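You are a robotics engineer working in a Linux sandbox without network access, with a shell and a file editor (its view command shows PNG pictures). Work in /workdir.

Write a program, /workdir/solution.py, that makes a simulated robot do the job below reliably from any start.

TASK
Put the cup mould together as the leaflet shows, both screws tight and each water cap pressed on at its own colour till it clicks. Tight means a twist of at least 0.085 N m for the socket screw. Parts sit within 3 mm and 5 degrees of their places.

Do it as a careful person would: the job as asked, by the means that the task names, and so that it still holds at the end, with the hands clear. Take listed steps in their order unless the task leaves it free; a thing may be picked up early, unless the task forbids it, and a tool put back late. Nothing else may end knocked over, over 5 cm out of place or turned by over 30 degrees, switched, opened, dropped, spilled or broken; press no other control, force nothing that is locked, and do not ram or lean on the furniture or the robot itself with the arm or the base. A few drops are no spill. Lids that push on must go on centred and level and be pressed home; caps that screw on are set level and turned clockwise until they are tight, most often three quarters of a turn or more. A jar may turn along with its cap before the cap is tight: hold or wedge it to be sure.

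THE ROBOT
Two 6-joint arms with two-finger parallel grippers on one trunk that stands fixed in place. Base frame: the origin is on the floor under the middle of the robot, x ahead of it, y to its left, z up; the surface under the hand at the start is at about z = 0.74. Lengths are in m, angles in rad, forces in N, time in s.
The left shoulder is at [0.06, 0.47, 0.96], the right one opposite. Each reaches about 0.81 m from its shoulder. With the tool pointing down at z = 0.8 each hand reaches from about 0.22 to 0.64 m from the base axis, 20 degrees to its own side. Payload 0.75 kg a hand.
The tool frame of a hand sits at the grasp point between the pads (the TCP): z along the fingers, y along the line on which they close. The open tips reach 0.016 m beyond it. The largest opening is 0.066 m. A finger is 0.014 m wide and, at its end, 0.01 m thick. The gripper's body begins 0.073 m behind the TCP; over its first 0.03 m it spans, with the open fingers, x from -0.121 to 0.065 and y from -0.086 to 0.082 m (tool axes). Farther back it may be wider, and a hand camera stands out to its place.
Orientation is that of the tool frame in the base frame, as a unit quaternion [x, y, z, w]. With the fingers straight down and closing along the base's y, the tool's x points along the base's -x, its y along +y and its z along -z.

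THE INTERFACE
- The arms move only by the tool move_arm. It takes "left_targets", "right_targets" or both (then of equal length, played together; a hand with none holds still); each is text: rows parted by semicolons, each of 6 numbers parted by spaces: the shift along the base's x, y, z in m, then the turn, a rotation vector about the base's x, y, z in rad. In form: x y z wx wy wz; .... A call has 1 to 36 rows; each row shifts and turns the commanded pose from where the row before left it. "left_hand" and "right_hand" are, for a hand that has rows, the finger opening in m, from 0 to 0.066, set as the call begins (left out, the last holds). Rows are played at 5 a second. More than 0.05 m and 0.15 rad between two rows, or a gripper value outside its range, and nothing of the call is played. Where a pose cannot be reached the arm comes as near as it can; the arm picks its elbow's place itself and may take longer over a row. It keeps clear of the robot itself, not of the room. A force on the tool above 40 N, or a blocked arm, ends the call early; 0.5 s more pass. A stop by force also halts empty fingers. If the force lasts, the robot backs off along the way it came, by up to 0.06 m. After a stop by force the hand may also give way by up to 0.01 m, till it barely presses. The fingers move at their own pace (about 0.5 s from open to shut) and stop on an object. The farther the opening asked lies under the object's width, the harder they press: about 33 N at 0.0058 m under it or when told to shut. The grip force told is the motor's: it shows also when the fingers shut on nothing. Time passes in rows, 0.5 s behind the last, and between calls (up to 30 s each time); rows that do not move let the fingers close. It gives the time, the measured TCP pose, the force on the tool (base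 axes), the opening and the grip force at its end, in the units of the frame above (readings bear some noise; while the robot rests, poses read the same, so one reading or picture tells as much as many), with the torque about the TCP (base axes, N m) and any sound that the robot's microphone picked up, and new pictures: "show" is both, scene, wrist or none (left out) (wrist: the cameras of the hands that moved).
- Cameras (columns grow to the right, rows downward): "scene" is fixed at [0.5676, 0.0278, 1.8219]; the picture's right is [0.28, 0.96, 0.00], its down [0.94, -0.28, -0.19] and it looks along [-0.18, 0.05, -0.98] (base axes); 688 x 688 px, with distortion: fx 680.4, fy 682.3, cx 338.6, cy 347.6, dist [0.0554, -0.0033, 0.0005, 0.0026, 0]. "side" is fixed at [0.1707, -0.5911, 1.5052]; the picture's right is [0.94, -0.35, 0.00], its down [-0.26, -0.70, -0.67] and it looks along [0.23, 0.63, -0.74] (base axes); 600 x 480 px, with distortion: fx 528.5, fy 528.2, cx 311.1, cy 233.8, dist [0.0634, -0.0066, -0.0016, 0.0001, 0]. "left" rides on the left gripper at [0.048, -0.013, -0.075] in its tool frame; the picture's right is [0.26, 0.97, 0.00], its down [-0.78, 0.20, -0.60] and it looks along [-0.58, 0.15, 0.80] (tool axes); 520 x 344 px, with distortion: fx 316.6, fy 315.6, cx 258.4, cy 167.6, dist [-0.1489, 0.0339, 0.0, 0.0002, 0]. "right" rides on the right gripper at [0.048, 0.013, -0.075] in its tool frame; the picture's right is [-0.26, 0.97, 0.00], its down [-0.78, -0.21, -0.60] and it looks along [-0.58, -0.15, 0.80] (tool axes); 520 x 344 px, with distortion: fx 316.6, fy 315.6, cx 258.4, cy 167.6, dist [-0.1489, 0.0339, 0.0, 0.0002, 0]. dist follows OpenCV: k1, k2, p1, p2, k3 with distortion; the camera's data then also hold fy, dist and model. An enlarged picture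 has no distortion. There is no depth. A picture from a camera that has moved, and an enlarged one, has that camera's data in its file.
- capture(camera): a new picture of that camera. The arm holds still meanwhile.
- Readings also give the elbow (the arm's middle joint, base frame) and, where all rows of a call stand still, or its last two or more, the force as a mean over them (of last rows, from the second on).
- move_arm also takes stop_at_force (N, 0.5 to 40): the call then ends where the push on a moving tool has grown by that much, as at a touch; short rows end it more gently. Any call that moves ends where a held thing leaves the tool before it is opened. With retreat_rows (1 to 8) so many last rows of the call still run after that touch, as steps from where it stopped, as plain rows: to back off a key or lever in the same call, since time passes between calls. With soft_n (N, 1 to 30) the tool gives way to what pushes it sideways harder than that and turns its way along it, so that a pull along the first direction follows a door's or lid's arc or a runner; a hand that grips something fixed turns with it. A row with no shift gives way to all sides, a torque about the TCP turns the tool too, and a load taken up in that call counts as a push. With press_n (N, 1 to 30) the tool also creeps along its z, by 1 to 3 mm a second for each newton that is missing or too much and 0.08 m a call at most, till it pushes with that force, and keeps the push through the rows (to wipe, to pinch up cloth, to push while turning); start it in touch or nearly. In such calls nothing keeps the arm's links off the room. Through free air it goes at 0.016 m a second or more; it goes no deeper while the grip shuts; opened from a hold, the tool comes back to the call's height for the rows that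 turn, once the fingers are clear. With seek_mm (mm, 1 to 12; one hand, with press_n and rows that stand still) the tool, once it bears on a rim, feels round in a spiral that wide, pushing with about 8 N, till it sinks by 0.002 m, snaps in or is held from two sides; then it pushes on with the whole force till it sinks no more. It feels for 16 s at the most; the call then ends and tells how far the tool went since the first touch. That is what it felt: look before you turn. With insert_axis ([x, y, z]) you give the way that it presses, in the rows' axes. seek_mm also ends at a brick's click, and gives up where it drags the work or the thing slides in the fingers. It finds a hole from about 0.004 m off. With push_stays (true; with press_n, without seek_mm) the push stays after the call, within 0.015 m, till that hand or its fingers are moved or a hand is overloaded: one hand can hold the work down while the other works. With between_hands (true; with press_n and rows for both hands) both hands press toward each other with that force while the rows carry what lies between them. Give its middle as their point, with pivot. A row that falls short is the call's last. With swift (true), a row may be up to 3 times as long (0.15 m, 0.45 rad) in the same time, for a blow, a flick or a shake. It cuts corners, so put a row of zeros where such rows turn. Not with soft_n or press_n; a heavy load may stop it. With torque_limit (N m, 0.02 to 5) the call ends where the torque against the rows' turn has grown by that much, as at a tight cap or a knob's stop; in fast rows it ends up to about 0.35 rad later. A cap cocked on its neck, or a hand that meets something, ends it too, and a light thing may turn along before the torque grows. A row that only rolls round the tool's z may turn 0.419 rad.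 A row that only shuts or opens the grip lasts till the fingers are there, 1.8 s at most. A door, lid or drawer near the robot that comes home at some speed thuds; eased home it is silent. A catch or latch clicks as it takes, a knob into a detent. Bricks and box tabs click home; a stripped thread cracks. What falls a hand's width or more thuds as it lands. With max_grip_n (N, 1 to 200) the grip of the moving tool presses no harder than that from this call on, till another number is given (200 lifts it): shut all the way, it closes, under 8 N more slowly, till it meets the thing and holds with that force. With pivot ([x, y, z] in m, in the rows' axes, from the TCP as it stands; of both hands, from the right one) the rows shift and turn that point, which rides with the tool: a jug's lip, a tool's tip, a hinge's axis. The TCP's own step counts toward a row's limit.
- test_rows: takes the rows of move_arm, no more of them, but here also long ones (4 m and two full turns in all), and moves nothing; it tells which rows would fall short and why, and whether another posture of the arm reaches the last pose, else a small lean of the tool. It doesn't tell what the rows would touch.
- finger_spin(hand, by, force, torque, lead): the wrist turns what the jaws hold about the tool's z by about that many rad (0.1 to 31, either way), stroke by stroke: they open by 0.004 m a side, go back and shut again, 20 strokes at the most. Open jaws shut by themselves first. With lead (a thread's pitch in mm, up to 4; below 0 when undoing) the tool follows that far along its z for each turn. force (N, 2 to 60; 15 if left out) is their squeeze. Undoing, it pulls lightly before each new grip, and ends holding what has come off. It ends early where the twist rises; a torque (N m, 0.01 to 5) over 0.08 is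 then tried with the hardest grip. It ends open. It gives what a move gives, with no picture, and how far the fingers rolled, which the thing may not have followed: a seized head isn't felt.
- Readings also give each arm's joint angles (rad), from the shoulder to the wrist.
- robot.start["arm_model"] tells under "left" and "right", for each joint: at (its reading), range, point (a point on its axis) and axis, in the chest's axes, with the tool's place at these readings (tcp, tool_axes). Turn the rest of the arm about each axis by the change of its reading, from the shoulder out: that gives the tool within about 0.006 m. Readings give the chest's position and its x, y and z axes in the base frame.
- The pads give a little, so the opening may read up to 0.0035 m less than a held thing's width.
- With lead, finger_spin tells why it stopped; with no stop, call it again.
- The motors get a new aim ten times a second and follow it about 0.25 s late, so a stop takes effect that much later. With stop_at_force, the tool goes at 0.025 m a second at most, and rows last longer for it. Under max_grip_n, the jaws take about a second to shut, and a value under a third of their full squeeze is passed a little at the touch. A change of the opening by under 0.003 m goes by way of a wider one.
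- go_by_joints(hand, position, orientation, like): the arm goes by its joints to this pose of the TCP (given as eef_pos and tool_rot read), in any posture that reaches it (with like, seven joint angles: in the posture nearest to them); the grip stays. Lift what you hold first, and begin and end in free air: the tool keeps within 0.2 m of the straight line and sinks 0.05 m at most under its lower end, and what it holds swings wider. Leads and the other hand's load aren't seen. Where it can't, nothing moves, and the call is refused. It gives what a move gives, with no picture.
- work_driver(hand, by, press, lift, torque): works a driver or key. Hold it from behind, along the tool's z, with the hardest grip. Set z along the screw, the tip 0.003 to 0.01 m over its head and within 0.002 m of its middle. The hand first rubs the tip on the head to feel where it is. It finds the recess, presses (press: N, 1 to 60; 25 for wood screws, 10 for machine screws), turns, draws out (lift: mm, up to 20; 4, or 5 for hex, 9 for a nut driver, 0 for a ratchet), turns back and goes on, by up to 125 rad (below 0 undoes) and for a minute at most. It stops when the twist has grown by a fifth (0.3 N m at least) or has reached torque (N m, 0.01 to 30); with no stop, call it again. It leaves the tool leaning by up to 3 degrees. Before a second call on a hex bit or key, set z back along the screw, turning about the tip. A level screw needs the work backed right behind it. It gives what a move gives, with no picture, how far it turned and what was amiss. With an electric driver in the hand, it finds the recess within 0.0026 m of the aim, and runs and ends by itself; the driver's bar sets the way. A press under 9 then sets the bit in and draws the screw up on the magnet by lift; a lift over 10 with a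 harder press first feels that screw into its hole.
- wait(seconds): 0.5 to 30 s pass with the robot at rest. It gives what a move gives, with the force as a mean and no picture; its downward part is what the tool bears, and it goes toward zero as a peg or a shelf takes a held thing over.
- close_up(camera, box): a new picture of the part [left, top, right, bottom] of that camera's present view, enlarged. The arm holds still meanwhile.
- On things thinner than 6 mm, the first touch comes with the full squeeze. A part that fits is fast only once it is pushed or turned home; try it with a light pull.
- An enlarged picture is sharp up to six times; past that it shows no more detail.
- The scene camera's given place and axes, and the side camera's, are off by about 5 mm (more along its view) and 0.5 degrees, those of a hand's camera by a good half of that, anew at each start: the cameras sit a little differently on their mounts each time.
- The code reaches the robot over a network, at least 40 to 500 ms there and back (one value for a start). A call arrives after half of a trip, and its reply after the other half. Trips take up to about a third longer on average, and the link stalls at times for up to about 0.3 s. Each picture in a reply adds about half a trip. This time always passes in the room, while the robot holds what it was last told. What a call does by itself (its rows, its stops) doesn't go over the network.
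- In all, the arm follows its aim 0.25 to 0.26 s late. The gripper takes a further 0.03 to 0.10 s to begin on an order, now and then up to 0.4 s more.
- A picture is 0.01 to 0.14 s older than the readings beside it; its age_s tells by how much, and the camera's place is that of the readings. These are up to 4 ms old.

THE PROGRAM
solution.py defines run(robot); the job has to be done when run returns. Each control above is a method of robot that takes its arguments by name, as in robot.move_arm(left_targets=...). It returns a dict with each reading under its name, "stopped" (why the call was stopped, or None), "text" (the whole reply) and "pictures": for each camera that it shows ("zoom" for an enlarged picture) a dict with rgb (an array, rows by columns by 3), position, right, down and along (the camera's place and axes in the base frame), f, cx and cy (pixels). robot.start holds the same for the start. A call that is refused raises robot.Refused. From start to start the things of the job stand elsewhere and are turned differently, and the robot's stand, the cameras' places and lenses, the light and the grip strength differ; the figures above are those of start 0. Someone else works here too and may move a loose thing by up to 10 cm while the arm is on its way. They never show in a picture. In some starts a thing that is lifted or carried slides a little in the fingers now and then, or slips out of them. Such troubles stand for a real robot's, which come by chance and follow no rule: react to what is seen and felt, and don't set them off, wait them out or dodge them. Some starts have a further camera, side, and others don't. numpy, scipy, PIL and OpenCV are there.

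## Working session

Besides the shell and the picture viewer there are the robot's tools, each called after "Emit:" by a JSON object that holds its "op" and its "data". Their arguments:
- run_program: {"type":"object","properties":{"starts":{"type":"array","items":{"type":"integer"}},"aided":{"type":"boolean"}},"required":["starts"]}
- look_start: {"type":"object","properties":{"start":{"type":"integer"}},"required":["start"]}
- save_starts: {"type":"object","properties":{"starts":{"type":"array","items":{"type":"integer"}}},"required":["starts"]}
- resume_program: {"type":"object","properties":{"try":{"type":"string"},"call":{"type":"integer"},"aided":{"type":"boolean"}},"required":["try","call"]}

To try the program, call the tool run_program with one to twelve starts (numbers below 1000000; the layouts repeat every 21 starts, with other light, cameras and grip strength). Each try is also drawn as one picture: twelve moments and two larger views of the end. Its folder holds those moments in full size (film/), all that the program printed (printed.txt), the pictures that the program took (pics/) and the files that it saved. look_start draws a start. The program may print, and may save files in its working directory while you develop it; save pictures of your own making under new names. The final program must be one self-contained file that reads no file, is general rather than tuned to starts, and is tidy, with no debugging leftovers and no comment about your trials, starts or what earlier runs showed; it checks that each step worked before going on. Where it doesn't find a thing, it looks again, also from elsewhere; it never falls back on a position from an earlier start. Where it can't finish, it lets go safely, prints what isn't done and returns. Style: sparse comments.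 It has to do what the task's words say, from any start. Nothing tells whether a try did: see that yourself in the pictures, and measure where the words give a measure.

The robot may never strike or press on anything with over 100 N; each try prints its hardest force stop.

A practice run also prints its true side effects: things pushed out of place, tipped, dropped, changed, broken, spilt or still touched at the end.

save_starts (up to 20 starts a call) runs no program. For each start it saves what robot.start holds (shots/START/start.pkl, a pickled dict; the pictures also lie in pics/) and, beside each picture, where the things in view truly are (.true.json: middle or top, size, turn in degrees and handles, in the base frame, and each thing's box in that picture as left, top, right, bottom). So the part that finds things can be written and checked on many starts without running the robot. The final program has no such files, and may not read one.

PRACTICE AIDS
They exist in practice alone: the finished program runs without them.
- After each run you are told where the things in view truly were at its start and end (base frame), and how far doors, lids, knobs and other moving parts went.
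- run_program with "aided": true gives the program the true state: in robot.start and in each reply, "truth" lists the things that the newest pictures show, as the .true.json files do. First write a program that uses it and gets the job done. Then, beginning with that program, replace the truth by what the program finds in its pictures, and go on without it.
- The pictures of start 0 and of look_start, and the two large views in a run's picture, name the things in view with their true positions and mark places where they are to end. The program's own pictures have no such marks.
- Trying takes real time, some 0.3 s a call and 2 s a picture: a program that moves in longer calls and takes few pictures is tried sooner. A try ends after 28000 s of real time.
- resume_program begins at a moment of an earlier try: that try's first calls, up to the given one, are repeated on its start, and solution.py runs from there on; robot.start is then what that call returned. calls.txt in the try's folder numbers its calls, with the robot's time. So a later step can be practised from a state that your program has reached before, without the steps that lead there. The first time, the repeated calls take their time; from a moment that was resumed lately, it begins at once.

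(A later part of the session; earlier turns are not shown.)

```bash
cd /workdir; cat src/world.py
```

```text
PLATES = ("stripper", "cavity", "runner")
COUNT = {"stripper": 1, "cavity": 1, "runner": 1, "pillar": 2, "collar": 1, "ring": 2, "insert": 2, "core": 2,
         "red cap": 1, "blue cap": 1, "bush": 1, "screw": 2}
SYMMETRIC = ("ring", "collar", "pillar")
HALF_TURN = pose(rz(np.pi))
RACK_BEHIND, HOLDER_BESIDE = pose(p=(0, 0.137, 0)), pose(p=(0.24, 0.135, 0))
LIKELY = 0.42
IN_HOLDER = pose(p=KEY_FOOT * MM * UP)


class Thing:
    def __init__(self, kind, T):
        self.kind, self.T, self.solids = kind, T, SHAPES[kind]
        self.loose, self.round = kind in COUNT, isinstance(self.solids[0], Turned)
        self.placed, self.turned, self.twist, self.heading = False, 0.0, 0.0, None

    @property
    def body(self):
        return self.solids, self.T

    @property
    def fallen(self):
        return self.T[2, 2] < 0.9

    @property
    def level(self):
        """The height of the face on which a round part rests."""
        r, z = self.solids[0].profile.T
        return self.T[2, 3] + (z * self.T[2, 2] - r * np.hypot(*self.T[:2, 2])).min()

    @property
    def middle(self):
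        return apply(self.T, (self.solids[0].lo + self.solids[0].hi) / 2)


def gap(P, bodies, far=0.05):
    """How far each of the points lies from the nearest body, up to far."""
    out = np.full(P.shape[:-1], far)
    for solids, T in bodies:
        local = apply(inv(T), P)
        for s in solids:
            near = ((local > s.lo - far) & (local < s.hi + far)).all(-1)
            if near.any():
                out[near] = np.minimum(out[near], s.gap(local[near]))
    return out


def tilts(most, step):
    """Turns that lean an upright axis, by up to so many degrees, in all directions."""
    return [rz(yaw) @ ry(tilt) for tilt in np.radians(np.arange(step, most, step))
            for yaw in np.linspace(0, 2 * np.pi, round(360 / step * np.sin(tilt)), endpoint=False)]


def aslant(kind):
    """All leaning postures of a round part, each with its lowest point a little over the origin."""
    things = [Thing(kind, pose(R)) for R in tilts(85 if kind in SYMMETRIC else 170, 13)]
    return [pose(p=[*-t.middle[:2], 0.014 - t.level]) @ t.T for t in things]


def leans(solids, T, bodies):
    """Whether a body in this pose touches another thing, without reaching far into any."""
    P = apply(T, solids[0].skin)
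    gaps = gap(P, bodies)
    return -0.012 < gaps.min() < 0.002 and np.mean(gaps < -0.002) < 0.2 and P[:, 2].min() > TABLE - 0.002


def heights(P, bodies):
    """How high the bodies rise over these points of the table."""
    levels = np.arange(0.002, 0.1, 0.002)
    return (levels * (gap(P[..., None, :] + np.outer(levels - 0.001, UP), bodies, 0.002) < 0)).max(-1)


def bedded(solid, T, bodies):
    """The pose in which a plate comes to rest, from flat on the table at T, on what lies there."""
    x, y, _ = solid.hi - 0.003
    P = apply(T, grid((X, 1.01 * x, x / 20), (Y, 1.01 * y, y / 6)))
    rises = np.c_[np.ones(len(P)), (P - T[:3, 3])[:, :2]]
    lift, a, b = linprog((1, 0, 0), -rises, -heights(P, bodies), bounds=(None, None)).x
    return motion(np.array([0, 0, lift, np.arctan(b), -np.arctan(a), 0]), T[:3, 3]) @ T


def pose_of(view, bodies):
    """The share of the bodies' edges that shows, and the first body's pose, when they are fitted as one."""
    T = bodies[0][1]
    D, share, _ = align(view, bodies, [], T[:3, 3], [0.01] * 5 + [0.03], (10, 8, 6, 4, 3, 2, 2))
    return share, D @ T


def colour_fits(kind, warm, red):
    if kind == "red cap":
        return red > 0.2 and red > 0.72 * warm
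    if kind == "blue cap":
        return warm < -0.12
    if kind == "stripper":
        return warm < -0.04
    if kind in ("core", "collar"):
        return warm > 0.1 and red < 0.72 * warm
    return -0.08 < warm < (0.45 if kind == "ring" else 0.2)


class World:
    """What stands where. Its frame is the base frame, but for the scene camera's error along the table."""

    def __init__(self, robot):
        self.robot = robot
        self.things = []
        self.corrections = {}
        self.upset, self.not_there, self.lost, self.on_mould = set(), [], [], True
        self.red_side = self.old_edges = None

    def bodies(self, *but):
        return [t.body for t in self.things if t not in but]

    def one(self, kind):
        return next(t for t in self.things if t.kind == kind)

    def top(self):
        """The plate that lies uppermost in the mould, or the base."""
        return max((t for t in self.things if t.kind == "base" or t.placed and t.kind in PLATES), key=lambda t: t.T[2, 3])

    def missing(self):
        return [k for k, n in COUNT.items() if sum(t.kind == k for t in self.things) < n]

    def picture(self, camera, box=None, white=None):
        if box is None:
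            view = View(self.robot.capture(camera=camera)["pictures"][camera])
        else:
            view = View(self.robot.close_up(camera=camera, box=[int(b) for b in box])["pictures"]["zoom"])
        view.T = self.corrections.get(camera, np.eye(4)) @ view.T
        view.white = table_colour(view) if white is None else white
        return view

    def enlarge(self, camera, whole, uv, size):
        size = min(int(size), whole.w)
        extent = np.array([size, size * whole.h // whole.w])
        corner = np.clip(uv - extent / 2, 0, (whole.w, whole.h) - extent).astype(int)
        return self.picture(camera, [*corner, *(corner + extent)], whole.white)

    def mould_view(self, camera, whole, base):
        points = np.vstack([apply(base @ pose(p=(0, y, z)), SHAPES["base"][1].skin) for y, z in ((0, 0.06), (0.09, 0))])
        uv = whole.project(points)
        size = (np.ptp(uv, axis=0) * (1, whole.w / whole.h)).max()
        return self.enlarge(camera, whole, (uv.min(0) + uv.max(0)) / 2, size + 16)

    def tiles(self, camera, whole):
        """Enlarged pictures that cover the table."""
        uv = plan_view(whole, 0.02, 0.02)[0][2:-2, 3:-3].reshape(-1, 2)
        uv = uv[whole.within(uv)]
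        size = int(whole.w * 0.00062 / pixel_size(whole, self.one("base").middle))
        extent = np.array([size, size * whole.h // whole.w])
        counts = np.maximum(np.ceil((np.ptp(uv, axis=0) - 30) / (extent - 30)), 1).astype(int)
        us, vs = (np.linspace(a, b, n) for a, b, n in zip(uv.min(0) + extent / 2, uv.max(0) - extent / 2, counts))
        return [self.enlarge(camera, whole, np.array([u, v]), size) for u in us for v in vs
                if (np.abs(uv - (u, v)) < extent / 2 - 15).all(1).sum() > 6]

    def find_fixtures(self, camera):
        whole = self.picture(camera)
        for guess in flat_search(whole, SHAPES["base"][0], 3):
            view = self.mould_view(camera, whole, guess)
            share, seen = max((pose_of(view, [(SHAPES["base"], guess @ turn)]) for turn in (np.eye(4), HALF_TURN)),
                              key=first)
            if share > 0.55:
                break
        else:
            raise Trouble("the mould's base is not in sight")
        both = pose_of(view, [(SHAPES["base"], seen), (SHAPES["rack"], seen @ RACK_BEHIND)])
        if both[0] > 0.85 * share:
            seen = both[1]
        eye = view.T[:3, 3]
        place = eye + (seen[:3, 3] - eye) * (TABLE - eye[2]) / (seen[2, 3] - eye[2])
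        base = pose(rz(np.arctan2(seen[1, 0], seen[0, 0])), place)
        self.corrections[camera] = base @ inv(seen)
        for v in (whole, view):
            v.T = self.corrections[camera] @ v.T
        warm = tint(view, view.project(apply(base, [[(s * (NIPPLE[0] + 10) * MM, NIPPLE[1] * MM, 0.012) for s in (1, -1)]])))[0]
        self.red_side = 1 if warm[0, 0] > warm[0, 1] else -1
        self.things = [Thing("base", base), Thing("leaflet", find_leaflet(whole, base))]
        tiles = self.tiles(camera, whole)
        self.old_edges = [cv2.dilate(view.edges(), np.ones((3, 3))) > 0.4 for view in tiles]
        self.find_fixture(tiles, "rack", [base @ RACK_BEHIND, *flat_search(whole, SHAPES["rack"][0], 2)])
        self.find_key(whole, tiles)
        return whole, tiles

    def find_fixture(self, views, kind, guesses):
        score, T = max((self.try_fit(views, kind, T @ turn) for T in guesses for turn in (np.eye(4), HALF_TURN)), key=first)
        self.things.append(Thing(kind, T))
        log(kind, round(score, 2), ((inv(self.one("base").T) @ T)[:2, 3] * 1e3).round(1), np.degrees(np.arctan2(T[1, 0], T[0, 0])).round())  #D

    def find_key(self, whole, tiles):
        base, handle = self.one("base").T, find_handle(whole)
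        self.things = [t for t in self.things if t.kind not in ("key", "holder")]
        under = pose(base[:3, :3], handle[:3, 3])
        self.find_fixture(tiles, "key", [base @ HOLDER_BESIDE @ IN_HOLDER, handle @ IN_HOLDER])
        self.find_fixture(tiles, "holder", [base @ HOLDER_BESIDE, under, under @ pose(rz(np.pi / 2))])

    def try_fit(self, views, kind, T, others=()):
        """A score for such a thing near T, and the pose in which it fits best."""
        thing, others = Thing(kind, T), [*self.bodies(), *others]
        view = clearest(views, thing.middle)
        thing.T = slide(view, thing.solids, T, others)
        return self.score(view, thing, others), thing.T

    def score(self, view, thing, others):
        score, sight, colour = match(view, thing.solids, thing.T, others)
        score *= min(1.0, 0.5 + sight)
        if not thing.loose or score < 0.15:
            return score
        if not colour_fits(thing.kind, *colour):
            return 0.0
        errors = sum(np.linalg.norm(t.middle - thing.middle) < 0.008 and t.T[:3, 2] @ thing.T[:3, 2] > 0.8 for t in self.not_there)
        if not self.expected(thing.kind, thing.T):
            score *= 0.7 if thing.round and thing.level > TABLE + 0.008 else min(1.0, 0.25 + 0.85 * novelty(view, thing, others))
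        return score - 0.12 * errors

    def expected(self, kind, T):
        """Whether T is a place in the rack, or the one in which such a part was last known."""
        places = [t.T[:3, 3] for t in self.lost if t.kind == kind] + list(self.rack_holes()) * (kind == "pillar")
        return T[2, 2] > 0.9 and any(np.linalg.norm(p - T[:3, 3]) < 0.003 for p in places)

    def taken(self, kind, T):
        return any(t.kind == kind and np.linalg.norm(t.middle - Thing(kind, T).middle) < 0.008 for t in self.things)

    def has_room(self, kind, T):
        P = np.vstack([Thing(kind, T).middle, apply(T, SHAPES[kind][0].skin)])
        return not self.taken(kind, T) and (self.expected(kind, T) or gap(P, self.bodies()).min() > -0.0025)

    def rack_holes(self):
        rack = self.one("rack")
        return apply(rack.T, [(x, y, 0.004) for x, y, d in rack.solids[0].holes if d > 0.012])

    def accept(self, views, guesses, others=()):
        """Takes in the best of the guesses, (kind, pose) pairs, for the things that are missing."""
        fits = [(*self.try_fit(views, kind, T, others), kind) for kind, T in guesses]
        for score, T, kind in sorted(fits, key=lambda f: -f[0]):
            if score > LIKELY and kind in self.missing() and self.has_room(kind, T):
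                thing = Thing(kind, T)
                if self.score(clearest(views, thing.middle), thing, [*self.bodies(), *others]) > LIKELY:
                    self.things.append(thing)
                    log("   found", kind, round(score, 2), T[:3, 3], T[:3, 2].round(2))  #D

    def strange_spots(self, views, others):
        """Places on the table near which a picture shows edges that no known thing explains."""
        spots = np.array([(x, y, TABLE) for x in np.arange(*AREA[:, 0], 0.04) for y in np.arange(*AREA[:, 1], 0.04)])
        strange, around = {}, grid((X, 0.04, 0.01), (Y, 0.04, 0.01))
        for view in views:
            edges = (view.edges() > 0.56) & (distances(view, [*self.bodies(), *others]) > 6)
            strange[view] = cv2.distanceTransform((~edges).astype(np.uint8), cv2.DIST_L2, 3)
        for spot in spots:
            view = clearest(views, spot + 0.01 * UP)
            uv, reach = view.project(spot + 0.01 * UP), 0.036 / pixel_size(view, spot)
            if reach > 20 and view.within(uv, -reach / 2) and view.sample(uv[None, None], strange[view])[0, 0] < reach:
                if on_table(view, view.project(spot + around)[None]).mean() > 0.2:
                    yield spot

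    def postures(self, kind):
        """How such a part may stand or, once it has been upset, lie on a level face."""
        rests = SHAPES[kind][0].rests() if kind in self.upset else []
        lying = [pose(rz(a)) @ T for T in rests if T[2, 2] > -0.9 for a in np.arange(24) * np.pi / 12]
        return [np.eye(4), *lying, *(T for T in rests if T[2, 2] < -0.9 and kind not in SYMMETRIC)]

    def guesses(self, views, kind, spots, others):
        postures, out = self.postures(kind), []
        found = [cell_search(clearest(views, p + 0.015 * UP), SHAPES[kind], pose(p=p) @ T, 0.02) for p in spots for T in postures]
        for score, T in sorted(found, key=lambda f: -f[0]):
            if score > 0.35 and len(out) < 12 + len(postures) and self.has_room(kind, T):
                if all(np.linalg.norm((T - U)[:3, 3]) > 0.004 + 0.006 * (T[2, 2] < 0.9) or T[:3, 2] @ U[:3, 2] < 0.8 for U in out):
                    out.append(T)
        scores = [self.score(clearest(views, T[:3, 3]), Thing(kind, T), [*self.bodies(), *others]) + 0.1 * (1 - k / len(out))
                  for k, T in enumerate(out)]
        return [(kind, out[k]) for k in np.argsort(scores)[::-1][:6 if len(postures) == 1 else 10]]

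    def decks(self):
        """Places on the mould where a part may have been left."""
        top, spots = self.top(), apply(self.one("base").T, grid((X, 0.12, 0.04), (Y, 0.04, 0.04)) + 0.012 * UP)
        return [*spots, *apply(top.T, grid((X, 0.08, 0.04), (Y, 0.01, 0.01)) + top.solids[0].hi[2] * UP)]

    def find_parts(self, whole, views, others=()):
        """Looks for the parts that are missing, on the table, in the rack and, if need be, on the mould."""
        likely = [(t.kind, t.T) for t in self.lost] + [("pillar", pose(p=p)) for p in self.rack_holes()]
        for group in (PLATES, [k for k in COUNT if k not in (*PLATES, "screw")], ["screw"]):
            known = 0
            while known < len(self.things) and (kinds := [k for k in self.missing() if k in group]):
                known = len(self.things)
                if group is PLATES:
                    guesses = [(k, T) for k in kinds for T in flat_search(whole, SHAPES[k][0], 4)]
                    guesses += [(k, bedded(SHAPES[k][0], T, self.bodies())) for k, T in guesses if k in self.upset]
                else:
                    spots = [*self.strange_spots(views, others), *(self.decks() if self.on_mould else ())]
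                    guesses = [g for k in kinds for g in self.guesses(views, k, spots, others)]
                    log("   spots", len(spots))  #D
                self.accept(views, guesses + [g for g in likely if g[0] in kinds], others)

    def best_posture(self, thing, looks):
        """The score and the pose with which a part fits best in all these pictures, each with the fingers in it."""
        kind, solids, others = thing.kind, thing.solids, self.bodies(thing)
        for view, hand in looks:
            view.discount(view.project(scene_outline(view, [*others, hand], [], 2)[:, :3]), 10)

        def fit(T, half, step, slack, rise):
            shifts = grid((X, half, step), (Y, half, step), (UP, half * rise, step))
            scores = sum(shift_scores(view, outline(view, solids, T, (), 10, -1e4), T, shifts, slack) for view, _ in looks)
            return scores.max(), pose(p=shifts[scores.argmax()]) @ T

        def refine(T, leaning):
            middle = Thing(kind, T).middle
            axes = T[:3, :2].T if leaning else [UP]
            spins = (motion(np.r_[0, 0, 0, spin], middle) for spin in grid(*[(axis, 0.121, 0.06) for axis in axes]))
            T = max((fit(spin @ T, 0.0031, 0.001, 4, leaning) for spin in spins), key=first)[1]
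            for view, hand in looks * leaning:
                T = align(view, [(solids, T)], [*others, hand], middle, [0.001] * 3 + [0.03] * 3, (4, 3, 2))[0] @ T
            fits = [(view, Thing(kind, slide(view, solids, T, [*others, hand], 4)), [*others, hand]) for view, hand in looks]
            scores = sorted(self.score(*f) for f in fits)
            return np.mean(scores + scores[1:] * 2) * (not leaning or leans(solids, T, others)), T

        spot, found = pose(p=[*thing.middle[:2], thing.level]), [(0, thing.T)]
        holes = [p for p in self.rack_holes() if kind == "pillar" and np.hypot(*(p - thing.middle)[:2]) < 0.06]
        wedged = [pose(R, p + 0.022 * UP - 0.006 * R[:, 2]) for p in holes for R in tilts(45, 6)]
        for leaning, half, poses in ((0, 0.03, spot @ self.postures(kind)), (1, 0.0031, wedged), (1, 0.03, spot @ aslant(kind))):
            if max(found, key=first)[0] < 0.42:
                rough = [fit(T, half, 0.003, 10, leaning * min(0.018 / half, 1)) for T in poses]
                found += [refine(T, leaning) for _, T in sorted(rough, key=first)[-12:]]
        log("   postures", [(round(float(s), 2), *T[:3, 2].round(1).tolist()) for s, T in sorted(found, key=first)[::-1][:5]])  #D
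        return max(found, key=first)

    def revise(self, whole, views, others=()):
        """Forgets the loose parts that do not show where they should, and looks for those that are missing."""
        for thing in [t for t in self.things if t.loose and not t.placed]:
            view, rest = clearest(views, thing.middle), [*self.bodies(thing), *others]
            if view.within(view.project(thing.middle), 10) and pixel_size(view, thing.middle) < 0.0013:
                T = slide(view, thing.solids, thing.T, rest)
                score, sight, _ = match(view, thing.solids, T, rest)
                log("   still there", thing.kind, round(score, 2), round(sight, 2), ((T - thing.T)[:2, 3] * 1e3).round(1))  #D
                if sight > 0.75 and score < 0.25:
                    self.things.remove(thing)
                elif sight > 0.75 and score > 0.6 and np.linalg.norm((T - thing.T)[:3, 3]) > 0.003:
                    thing.T = T
        if self.missing():
            log("   looking for", self.missing())  #D
            self.find_parts(whole, views, others)
            log("   missing", self.missing())  #D

    def changes(self, views):
        """The places where the scene camera shows most edges that it did not show at first, off the known parts."""
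        amount, spots = 0, []
        for view, old in zip(views, self.old_edges):
            new = (view.edges() > 0.52) & ~old & (distances(view, [t.body for t in self.things if t.loose]) > 5)
            uv, x, y = plan_view(view, 0.015, 0.004)
            amount = np.maximum(amount, view.sample(uv, cv2.GaussianBlur(np.float32(new), (0, 0), 14)) * view.within(uv))
        while amount.max() > 0.03 and len(spots) < 3:
            j, i = np.unravel_index(amount.argmax(), amount.shape)
            spots.append(np.array([x[i], y[j], TABLE]))
            log("   change", spots[-1], amount.max().round(3))  #D
            cv2.circle(amount, (int(i), int(j)), 15, 0, -1)
        return spots

    def look_again(self, camera):
        """Revises what stands where; gives the places that have changed."""
        whole = self.picture(camera)
        tiles = self.tiles(camera, whole)
        self.revise(whole, tiles)
        return self.changes(tiles)

    def look_with_hand(self, view, own_fingers):
        view.white = table_colour(view, [own_fingers, *self.bodies()])
        self.revise(view, [view], [own_fingers])
```

```bash
cd /workdir; cat src/find.py src/vision.py
```

```text
AREA = np.array([(0.2, -0.66), (0.84, 0.68)])
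X, Y = np.eye(3)[:2]


def plan_view(view, height, step):
    """Where a grid of points at this height over the table lies in the picture, and the grid's x and y."""
    x, y = (np.arange(a, b, step) for a, b in AREA.T)
    return view.project(np.stack([*np.meshgrid(x, y), np.full((len(y), len(x)), TABLE + height)], -1)), x, y


def best_places(maps, x, y, points, channels, count):
    """Slides and turns a flat pattern over the maps; channels(yaw) tells which map each of its points reads."""
    step = x[1] - x[0]
    pad = int(np.abs(points[:, :2]).max() * 1.5 / step)
    maps = np.pad(maps, ((0, 0), (pad, pad), (pad, pad)))
    best, yaw = np.zeros((2, len(y), len(x)), np.float32)
    for a in np.radians(np.arange(-90, 90, 3)):
        score = np.zeros_like(best)
        for (i, j, _), k in zip(np.round(points @ rz(a).T / step).astype(int) + pad, channels(a)):
            score += maps[k, j:j + len(y), i:i + len(x)]
        yaw[score > best] = a
        best = np.maximum(best, score)
    out = []
    for _ in range(count):
        j, i = np.unravel_index(best.argmax(), best.shape)
        out.append(pose(rz(yaw[j, i]), (x[i], y[j], TABLE)))
        cv2.circle(best, (int(i), int(j)), int(0.025 / step), 0, -1)
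    return out


def flat_search(view, solid, count):
    """Likely poses, but for half a turn, of a flat-topped body on the table."""
    uv, x, y = plan_view(view, solid.hi[2], 0.002)
    E = np.vstack(solid.curves(UP, 0.006))
    E = E[E[:, 2] > solid.hi[2] - 1e-6]
    maps = ridge_maps(view.sample(uv), 2) * view.within(uv)
    return best_places(maps, x, y, E[:, :3], lambda a: direction_bins(E[:, 3:] @ rz(a + np.pi / 2).T), count)


def table_colour(view, hiding=()):
    points = grid((X, 0.2, 0.01), (Y, 0.6, 0.01)) + (0.47, 0, TABLE)
    uv = view.project(points)
    seen = view.within(uv) & ~hidden(points, view.T[:3, 3], hiding)
    return np.median(view.sample(uv[None], view.rgb)[0, seen] if seen.any() else view.rgb.reshape(-1, 3), 0) + 1.0


def tint(view, uv):
    """How much warmer (red over blue) and redder (red over green) than the table the picture is there."""
    r, g, b = np.moveaxis((view.sample(uv, view.rgb) + 1.0) / view.white, -1, 0)
    return (r - b) / (r + b), (r - g) / (r + g)


def find_handle(view):
    handle = SHAPES["key"][0]
    uv, x, y = plan_view(view, handle.hi[2] - 0.004, 0.002)
    warm, red = tint(view, uv)
    orange = (warm > 0.3) & (warm > 1.3 * red) & (red > 0.1) & view.within(uv)
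    inside = grid((X, 0.037, 0.004), (Y, 0.005, 0.005))
    around = np.vstack([grid((X, 0.037, 0.004)) + s * 0.018 * Y for s in (1, -1)])
    maps = np.array([orange, -0.5 * orange], np.float32)
    return best_places(maps, x, y, np.vstack([inside, around]), lambda a: [0] * len(inside) + [1] * len(around), 1)[0]


def find_leaflet(view, base):
    """The sheet stands behind the mould, and is brighter than what lies around it."""
    sheet = SHAPES["leaflet"][0]
    E = np.vstack(sheet.curves(UP, 0.02))
    inward = np.cross(np.cross(*sheet.lines[:2, 1] - sheet.lines[:2, 0]), E[:, 3:])
    inward /= np.linalg.norm(inward, axis=1)[:, None]
    grey = np.log(view.rgb.mean(2, dtype=np.float32) + 10)
    shifts = grid((base[:3, 0], 0.16, 0.004), (base[:3, 1], 0.12, 0.004))
    best = (-np.inf, None)
    for a in np.radians(np.arange(-30, 31, 2)):
        T = base @ pose(rz(a), 0.27 * Y)
        inner, outer = (view.project((apply(T, E[:, :3] + k * inward) + shifts[:, None]).astype(np.float32))
                        for k in (0.003, -0.015))
        score = (np.minimum(view.sample(inner, grey) - view.sample(outer, grey), 0.4) * view.within(outer)).sum(1)
        best = max(best, (score.max(), pose(p=shifts[score.argmax()]) @ T), key=lambda b: b[0])
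    return best[1]


def clearest(views, point):
    """The view in which the point lies farthest from the border."""
    def room(view):
        uv = view.project(point)
        return min(*uv, *((view.w, view.h) - uv))
    return max(views, key=room)


def pixel_size(view, point):
    return np.linalg.norm(view.T[:3, 3] - point) / view.f[0]


def match(view, solids, T, others):
    """How well a body's edges show (0 to 1), how much of it is in sight, and its tint."""
    spacing = min(4.0, 0.003 / pixel_size(view, T[:3, 3]))
    E = outline(view, solids, T, others, spacing)
    if len(E) < 8:
        return 0.0, 0.0, (0.0, 0.0)
    sight = len(E) / len(outline(view, solids, T, (), spacing, -1e4))
    colour = [float(c.mean()) for c in tint(view, pixels_and_normals(view, E, T)[0][None])]
    return float(shift_scores(view, E, T, np.zeros((1, 3)), 2)[0]), sight, colour


def cell_search(view, solids, T, half):
    """The best place for the body within half of T on its plane, and its score."""
    size = pixel_size(view, T[:3, 3])
    E = outline(view, solids, T, (), max(4.0, np.linalg.norm(solids[0].hi - solids[0].lo) / size / 12), -1e4)
    shifts = grid((X, half + size, 3 * size), (Y, half + size, 3 * size))
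    scores = shift_scores(view, E, T, shifts, 4)
    return scores.max(), pose(p=shifts[scores.argmax()]) @ T


def slide(view, solids, T, others, reach=5, rise=1e-6):
    """The pose on its plane, give or take rise, in which the body fits the picture best."""
    turn = 1e-6 if isinstance(solids[0], Turned) and abs(T[2, 2]) > 0.9 else 0.06
    spread, middle = [0.004, 0.004, rise, 1e-6, 1e-6, turn], apply(T, (solids[0].lo + solids[0].hi) / 2)
    return align(view, [(solids, T)], others, middle, spread, (reach, 4, 3, 2, 2))[0] @ T


def pinpoint(view, bodies, others, pivot, doubt):
    """Like align, for a covariance as the prior. It searches first, and takes no depth from how large things show."""
    size, E = pixel_size(view, pivot), scene_outline(view, bodies, others, 5)
    if len(E) < 8:
        return np.eye(4), 0.0, doubt
    H = null_space([np.r_[pivot - view.T[:3, 3], 0, 0, 0]]).T
    prior = H @ doubt @ H.T + 1e-12 * np.eye(5)
    shifts = grid(*[(a, 2.5 * np.sqrt(a @ doubt[:3, :3] @ a), 2 * size) for a in view.T[:3, :2].T])
    costs = (shifts @ np.linalg.inv(doubt[:3, :3] + np.eye(3) * (2 * size) ** 2) * shifts).sum(1)
    start = np.r_[shifts[(shift_scores(view, E, np.eye(4), shifts, 4) - 0.004 * costs).argmax()], 0, 0, 0]
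    D, share, C = align(view, bodies, others, pivot, H.T @ np.linalg.cholesky(prior), (6, 4, 3, 2, 2), start)
    gain = doubt @ H.T @ np.linalg.inv(prior)
    left = doubt - gain @ (prior - H @ C @ H.T) @ gain.T + np.diag([size] * 3 + [10 * size] * 3) ** 2
    return motion(gain @ H @ small_motion(D, pivot), pivot), share, left


def bearings(view, solids, T, others, P):
    """For each of the shifts P, how well a thin thing shows at best, and at which turn about the line of sight."""
    foot, tilts, step = T[:3, 3], np.linspace(-0.18, 0.18, 13), 0.0003
    ray = (foot - view.T[:3, 3]) / np.linalg.norm(foot - view.T[:3, 3])
    axes = null_space([ray])
    cells, index = np.unique((P @ axes / step).round() @ (1, 1j), return_inverse=True)
    E, shifts = scene_outline(view, [(solids, T)], others, 6), step * np.c_[cells.real, cells.imag] @ axes.T
    scores = np.array([shift_scores(view, E, motion(np.r_[0, 0, 0, a * ray], foot), shifts, 4) - a * a for a in tilts])
    return scores.max(0)[index], tilts[scores.argmax(0)][index], ray * (1, 1, 0)


def cross_bearing(looks, solids, T):
    """The pose near T in which a thin thing shows best in all the pictures, and how well it does.

    Each picture comes with the bodies that may hide it."""
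    P, found = grid((X, 0.008, 0.0004), (Y, 0.008, 0.0004), (UP, 0.00101, 0.0005)), []
    for rise in np.arange(-3, 4) * 0.0025:
        scores, tilts, rays = map(np.array, zip(*(bearings(view, solids, pose(p=rise * UP) @ T, others, P) for view, others in looks)))
        total = scores.mean(0) - np.minimum(10 * np.hypot(*P[:, :2].T), 0.04) - np.minimum(15 * np.abs(P[:, 2] + rise), 0.05)
        k = total.argmax()
        found.append((total[k], np.r_[P[k] + rise * UP, np.linalg.solve(rays.T @ rays + 0.02 * np.eye(3), rays.T @ tilts[:, k])]))
    score, x = max(found, key=first)
    return motion(x, T[:3, 3]) @ T, score


def track(looks, solids, T):
    """The exact pose of a thin thing from pictures of it."""
    for view, others in looks:
        view.discount(view.project(scene_outline(view, others, [], 2)[:, :3]), 4)
    found, score = cross_bearing(looks, THREADED if solids is SHAPES["screw"] else solids, T)
    T, doubt = found if score > 0.35 else T, np.diag([0.0008] * 3 + [0.025, 0.025, 0.015]) ** 2
    for view, others in looks:
        D, share, left = pinpoint(view, [(solids, T)], others, T[:3, 3], doubt)
        log("   load", round(score, 2), round(share, 2), (small_motion(D, T[:3, 3]) * 1e3).round(2))  #D
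        if share > 0.3:
            T, doubt = D @ T, left + np.diag([1e-4, 1e-4, 5e-4, 0.008, 0.008, 0]) ** 2
    return T, score


def socket_heading(view, screw, others):
    """The heading of a flat side of the screw's socket, but for sixths of a turn, and how well it shows."""
    D = pinpoint(view, [(SHAPES["screw"], screw)], others, screw[:3, 3], np.diag([0.0007] * 3 + [1e-6] * 3) ** 2)[0]
    poses = [pose(rz(yaw), apply(D, screw[:3, 3])) for yaw in np.radians(np.arange(0, 60, 3))]
    outlines, shifts = [outline(view, SOCKET, T, others, 1.5) for T in poses], grid((X, 2e-4, 1e-4), (Y, 2e-4, 1e-4))
    if min(map(len, outlines)) < 20:
        raise Trouble("the screw's socket is hidden")
    T = poses[np.argmax([shift_scores(view, E, T, shifts, 1).max() for E, T in zip(outlines, poses)])]
    D, share, _ = align(view, [(SOCKET, T)], others, T[:3, 3], [3e-4] * 3 + [1e-6, 1e-6, 0.1], (4, 3, 2, 2), spacing=1.5)
    return yaw_of(D @ T), share


def distances(view, bodies):
    """How many pixels each pixel lies from the bodies."""
    free = np.ones((view.h, view.w), np.uint8)
    for solids, T in bodies:
        for s in solids:
            P = apply(inv(view.T) @ T, s.skin)
            uv = view.pixels(P[(P[:, 2] > 0.01) & (np.hypot(P[:, 0], P[:, 1]) < 1.4 * P[:, 2])])
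            if len(uv) > 2:
                cv2.fillConvexPoly(free, cv2.convexHull(uv.round().astype(np.int32)), 0)
    return cv2.distanceTransform(free, cv2.DIST_L2, 3)


def on_table(view, uv):
    """Whether the picture has the table's tint at these places."""
    return np.abs(tint(view, uv)).max(0) < 0.06


def novelty(view, thing, others):
    """Near 1 where edges that no other thing explains fill the thing's outline, with bare table around."""
    own, free, edges = distances(view, [thing.body]), distances(view, others) > 4, view.edges()
    ring = free & (own > 4) & (own < 4 + 0.006 / pixel_size(view, thing.middle))
    inside, around = (free & (own < 3) & (edges > 0.5)).sum(), (ring & (edges > 0.62)).sum()
    foreign = ~on_table(view, np.argwhere(ring)[None, :30000, ::-1]) if ring.any() else np.zeros(1)
    return inside / (inside + 5 * around + foreign.sum() + 0.3 * (free & (own > 0) & (own < 1.5)).sum() + 10)
class View:
    """A picture with its lens; T is the camera's pose in the base frame."""

    def __init__(self, picture):
        self.rgb = picture["rgb"]
        self.h, self.w = self.rgb.shape[:2]
        self.light = cv2.GaussianBlur(self.rgb.astype(np.float32) ** 2 / 256, (0, 0), 0.6)
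        self.f = np.array([picture["f"], picture.get("fy", picture["f"])])
        self.c = np.array([picture["cx"], picture["cy"]])
        self.dist = picture.get("dist", np.zeros(5))
        axes = np.c_[picture["right"], picture["down"], picture["along"]]
        self.T = pose(Rotation.from_matrix(axes).as_matrix(), picture["position"])
        self.cache = {}
        self.white = np.ones(3)

    @property
    def img(self):
        return np.sqrt(np.sqrt(self.light) + 0.5) * 64

    def columns_and_rows(self, x, y, z):
        """Where points given in the camera's own frame show."""
        z = np.maximum(z, 1e-4)
        x, y = x / z, y / z
        k1, k2, p1, p2, fx, fy, cx, cy = map(float, (*self.dist[:4], *self.f, *self.c))
        if k1:
            r2 = np.minimum(x * x + y * y, 2.0)
            scale = 1 + r2 * (k1 + k2 * r2) + 2 * p1 * y + 2 * p2 * x
            x, y = x * scale + p2 * r2, y * scale + p1 * r2
        return x * fx + cx, y * fy + cy

    def pixels(self, X):
        return np.stack(self.columns_and_rows(X[..., 0], X[..., 1], X[..., 2]), -1)

    def project(self, X):
        return self.pixels(apply(inv(self.T), X))

    def within(self, uv, margin=3):
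        return ((uv > margin) & (uv < (self.w - 1 - margin, self.h - 1 - margin))).all(-1)

    def sample(self, uv, img=None):
        uv = uv.astype(np.float32)
        return cv2.remap(self.img if img is None else img, uv[..., 0], uv[..., 1], cv2.INTER_LINEAR,
                         borderMode=cv2.BORDER_REPLICATE)

    def ridges(self, slack):
        """Per edge direction, how clear an edge lies within about slack pixels, from 0 to 255."""
        if slack not in self.cache:
            self.cache[slack] = (255 * ridge_maps(self.img, slack) + 0.5).astype(np.uint8)
        return self.cache[slack]

    def edges(self):
        return self.ridges(2).max(0) / np.float32(255)

    def discount(self, uv, slack):
        """Takes the edges at these pixels, which belong to other things, as saying nothing."""
        known = np.zeros((self.h, self.w), np.uint8)
        known[tuple(uv.round().astype(int).T[::-1])] = 1
        self.cache[slack] = np.minimum(self.ridges(slack), 255 - 178 * cv2.dilate(known, np.ones((2 * slack + 1,) * 2)))


def ridge_maps(img, slack):
    gx, gy = cv2.Sobel(img, -1, 1, 0) / 8, cv2.Sobel(img, -1, 0, 1) / 8
    xx, xy, yy = (gx * gx).sum(2), (gx * gy).sum(2), (gy * gy).sum(2)
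    disc = cv2.getStructuringElement(cv2.MORPH_ELLIPSE, (2 * (slack // 2) + 1,) * 2)
    maps = []
    for a in np.arange(8) * np.pi / 8:
        c, s = np.float32(np.cos(a)), np.float32(np.sin(a))
        across = np.maximum(xx * c * c + 2 * xy * c * s + yy * s * s, 0)
        g = np.maximum(np.sqrt(across) - 2 * np.sqrt(np.maximum(xx + yy - across, 0)) - 0.7, 0)
        maps.append(cv2.GaussianBlur(cv2.dilate(g / (g + 4), disc), (0, 0), 0.3 + 0.4 * slack))
    return np.array(maps)


def direction_bins(n):
    return np.round(np.arctan2(n[..., 1], n[..., 0]) * 8 / np.pi).astype(int) % 8


def hidden(X, eye, bodies):
    """Which of the points X the bodies, (solids, pose) pairs, hide from the eye."""
    out = np.zeros(len(X), bool)
    D = eye - X
    for solids, T in bodies:
        back = inv(T)
        for s in solids:
            C = apply(T, (s.lo + s.hi) / 2) - X
            t = np.clip((C * D).sum(1) / (D * D).sum(1), 0, 1)
            near = ~out & (((C - t[:, None] * D) ** 2).sum(1) < ((s.hi - s.lo) ** 2).sum() / 4)
            if near.any():
                out[near] = s.hides(apply(back, X[near]), apply(back, eye))
    return out


def outline(view, solids, T, others=(), spacing=4.0, margin=3):
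    """Points and directions, in the body's own frame, of the edges that the camera sees."""
    eye = view.T[:3, 3]
    own = apply(inv(T), eye)
    E = np.vstack([c for s in solids
                   for c in s.curves(own, spacing * np.linalg.norm(own - (s.lo + s.hi) / 2) / view.f[0])])
    X = apply(T, E[:, :3])
    seen = view.within(view.project(X), margin) & (apply(inv(view.T), X)[:, 2] > 0.01)
    seen[seen] = ~hidden(X[seen], eye, [(solids, T), *others])
    return E[seen]


def pixels_and_normals(view, E, T):
    C = inv(view.T) @ T
    uv = view.pixels(apply(C, E[:, :3]))
    d = view.pixels(apply(C, E[:, :3] + 1e-4 * E[:, 3:])) - uv
    d /= np.linalg.norm(d, axis=1)[:, None] + 1e-12
    return uv, np.c_[-d[:, 1], d[:, 0]]


def nearest_edges(view, uv, n, reach):
    """Signed distance to the likeliest edge from each point, and how clear that edge is (0 to 1)."""
    s = np.arange(-2 * reach - 2, 2 * reach + 3) / 2
    line = uv[:, None] + s[None, :, None] * n[:, None]
    t = 1.5 * np.c_[n[:, 1], -n[:, 0]][:, None]
    left, middle, right = (view.sample(line + k * t, view.light) for k in (-1, 0, 1))
    mean = (left + middle + right) / 3
    across = np.linalg.norm(mean[:, 2:] - mean[:, :-2], axis=2)
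    g = np.maximum(across - np.linalg.norm(right - left, axis=2)[:, 1:-1] / 3, 0)
    s, peak = s[2:-2], g[:, 1:-1]
    contrast = peak * 16 / (mean[:, 2:-2].mean(2) + 1) ** 0.75
    clear = contrast / (contrast + 8)
    merit = np.where((peak >= g[:, :-2]) & (peak > g[:, 2:]) & (contrast > 2), clear, 0)
    merit = merit * np.exp(-(s / (0.8 * reach)) ** 2)
    i, k = np.arange(len(uv)), merit.argmax(1)
    a, b, c = g[i, k], g[i, k + 1], g[i, k + 2]
    fine = np.clip(0.5 * (a - c) / np.minimum(a - 2 * b + c, -1e-6), -0.5, 0.5)
    return s[k] + fine / 2, np.where(merit[i, k] > 0, clear[i, k], 0)


def shift_scores(view, E, T, shifts, slack):
    """How well the outline lies on edges for each of the shifts (base axes)."""
    if not len(E):
        return np.zeros(len(shifts))
    bins = direction_bins(pixels_and_normals(view, E, T)[1])
    X, maps, scores = apply(inv(view.T) @ T, E[:, :3]).T.astype(np.float32), view.ridges(slack), []
    for part in np.array_split((shifts @ view.T[:3, :3]).astype(np.float32), 1 + len(shifts) * len(E) // 30000):
        u, v = view.columns_and_rows(*(X[k] + part[:, k, None] for k in range(3)))
        inside = (u > 0) & (u < view.w - 1) & (v > 0) & (v < view.h - 1)
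        index = (bins * view.h + (v + 0.5).astype(np.int32)) * view.w + (u + 0.5).astype(np.int32)
        scores.append((maps.take(index, mode="clip") * inside).sum(1))
    return np.concatenate(scores) / (255 * len(E))


def grid(*axes):
    """All combinations of offsets; each axis is (direction, half range, step)."""
    values = [np.arange(-int(half / step), int(half / step) + 1) * step for _, half, step in axes]
    return np.stack(np.meshgrid(*values), -1).reshape(-1, len(axes)) @ np.array([a[0] for a in axes])


def motion(x, pivot):
    R = rot(x[3:])
    return pose(R, pivot + x[:3] - R @ pivot)


def small_motion(D, point):
    return np.r_[apply(D, point) - point, rotvec(D[:3, :3])]


def scene_outline(view, bodies, fixed, spacing):
    """The seen edges of all bodies, in the base frame."""
    out = [np.zeros((0, 6))]
    for i, (solids, T) in enumerate(bodies):
        E = outline(view, solids, T, [*bodies[:i], *bodies[i + 1:], *fixed], spacing)
        out.append(np.c_[apply(T, E[:, :3]), E[:, 3:] @ T[:3, :3].T])
    return np.vstack(out)


def align(view, bodies, fixed, pivot, spread, reaches=(6, 4, 3, 2, 2), start=np.zeros(6), spacing=3.0):
    """Moves the bodies as one till their edges lie on the picture's.

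    spread is the prior: six deviations (shift, turn about the pivot), or a matrix whose columns are
    the likely errors. Gives the motion, the share of edges found, and the motion's covariance."""
    B = np.diag(spread) if np.ndim(spread) == 1 else spread
    u = np.linalg.lstsq(B, start, rcond=None)[0]
    share, H, E = 0.0, np.eye(B.shape[1]), None
    for k, reach in enumerate(reaches):
        D = motion(B @ u, pivot)
        if E is None or k == len(reaches) - 2:
            E = scene_outline(view, [(s, D @ T) for s, T in bodies], fixed, spacing)
            E = np.c_[apply(inv(D), E[:, :3]), E[:, 3:] @ D[:3, :3]]
        if len(E) < 8:
            break
        uv, n = pixels_and_normals(view, E, D)
        d, w = nearest_edges(view, uv, n, reach)
        X, eps = apply(D, E[:, :3]), 1e-5
        slope = np.stack([((view.project(X + e * eps) - uv) * n).sum(1) / eps for e in np.eye(3)], 1)
        J = np.c_[slope, np.cross(X - apply(D, pivot), slope)] @ B
        step = np.zeros_like(u)
        for _ in range(5):
            weight = w / (1 + ((d - J @ step) / (0.1 + reach / 4)) ** 2)
            H = (J.T * weight) @ J + np.eye(len(u))
            step = np.linalg.solve(H, J.T @ (weight * d) - u)
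        u = u + step
        share = np.mean((w > 0.25) & (np.abs(d - J @ step) < 0.9))
    return motion(B @ u, pivot), share, B @ np.linalg.inv(H) @ B.T
```

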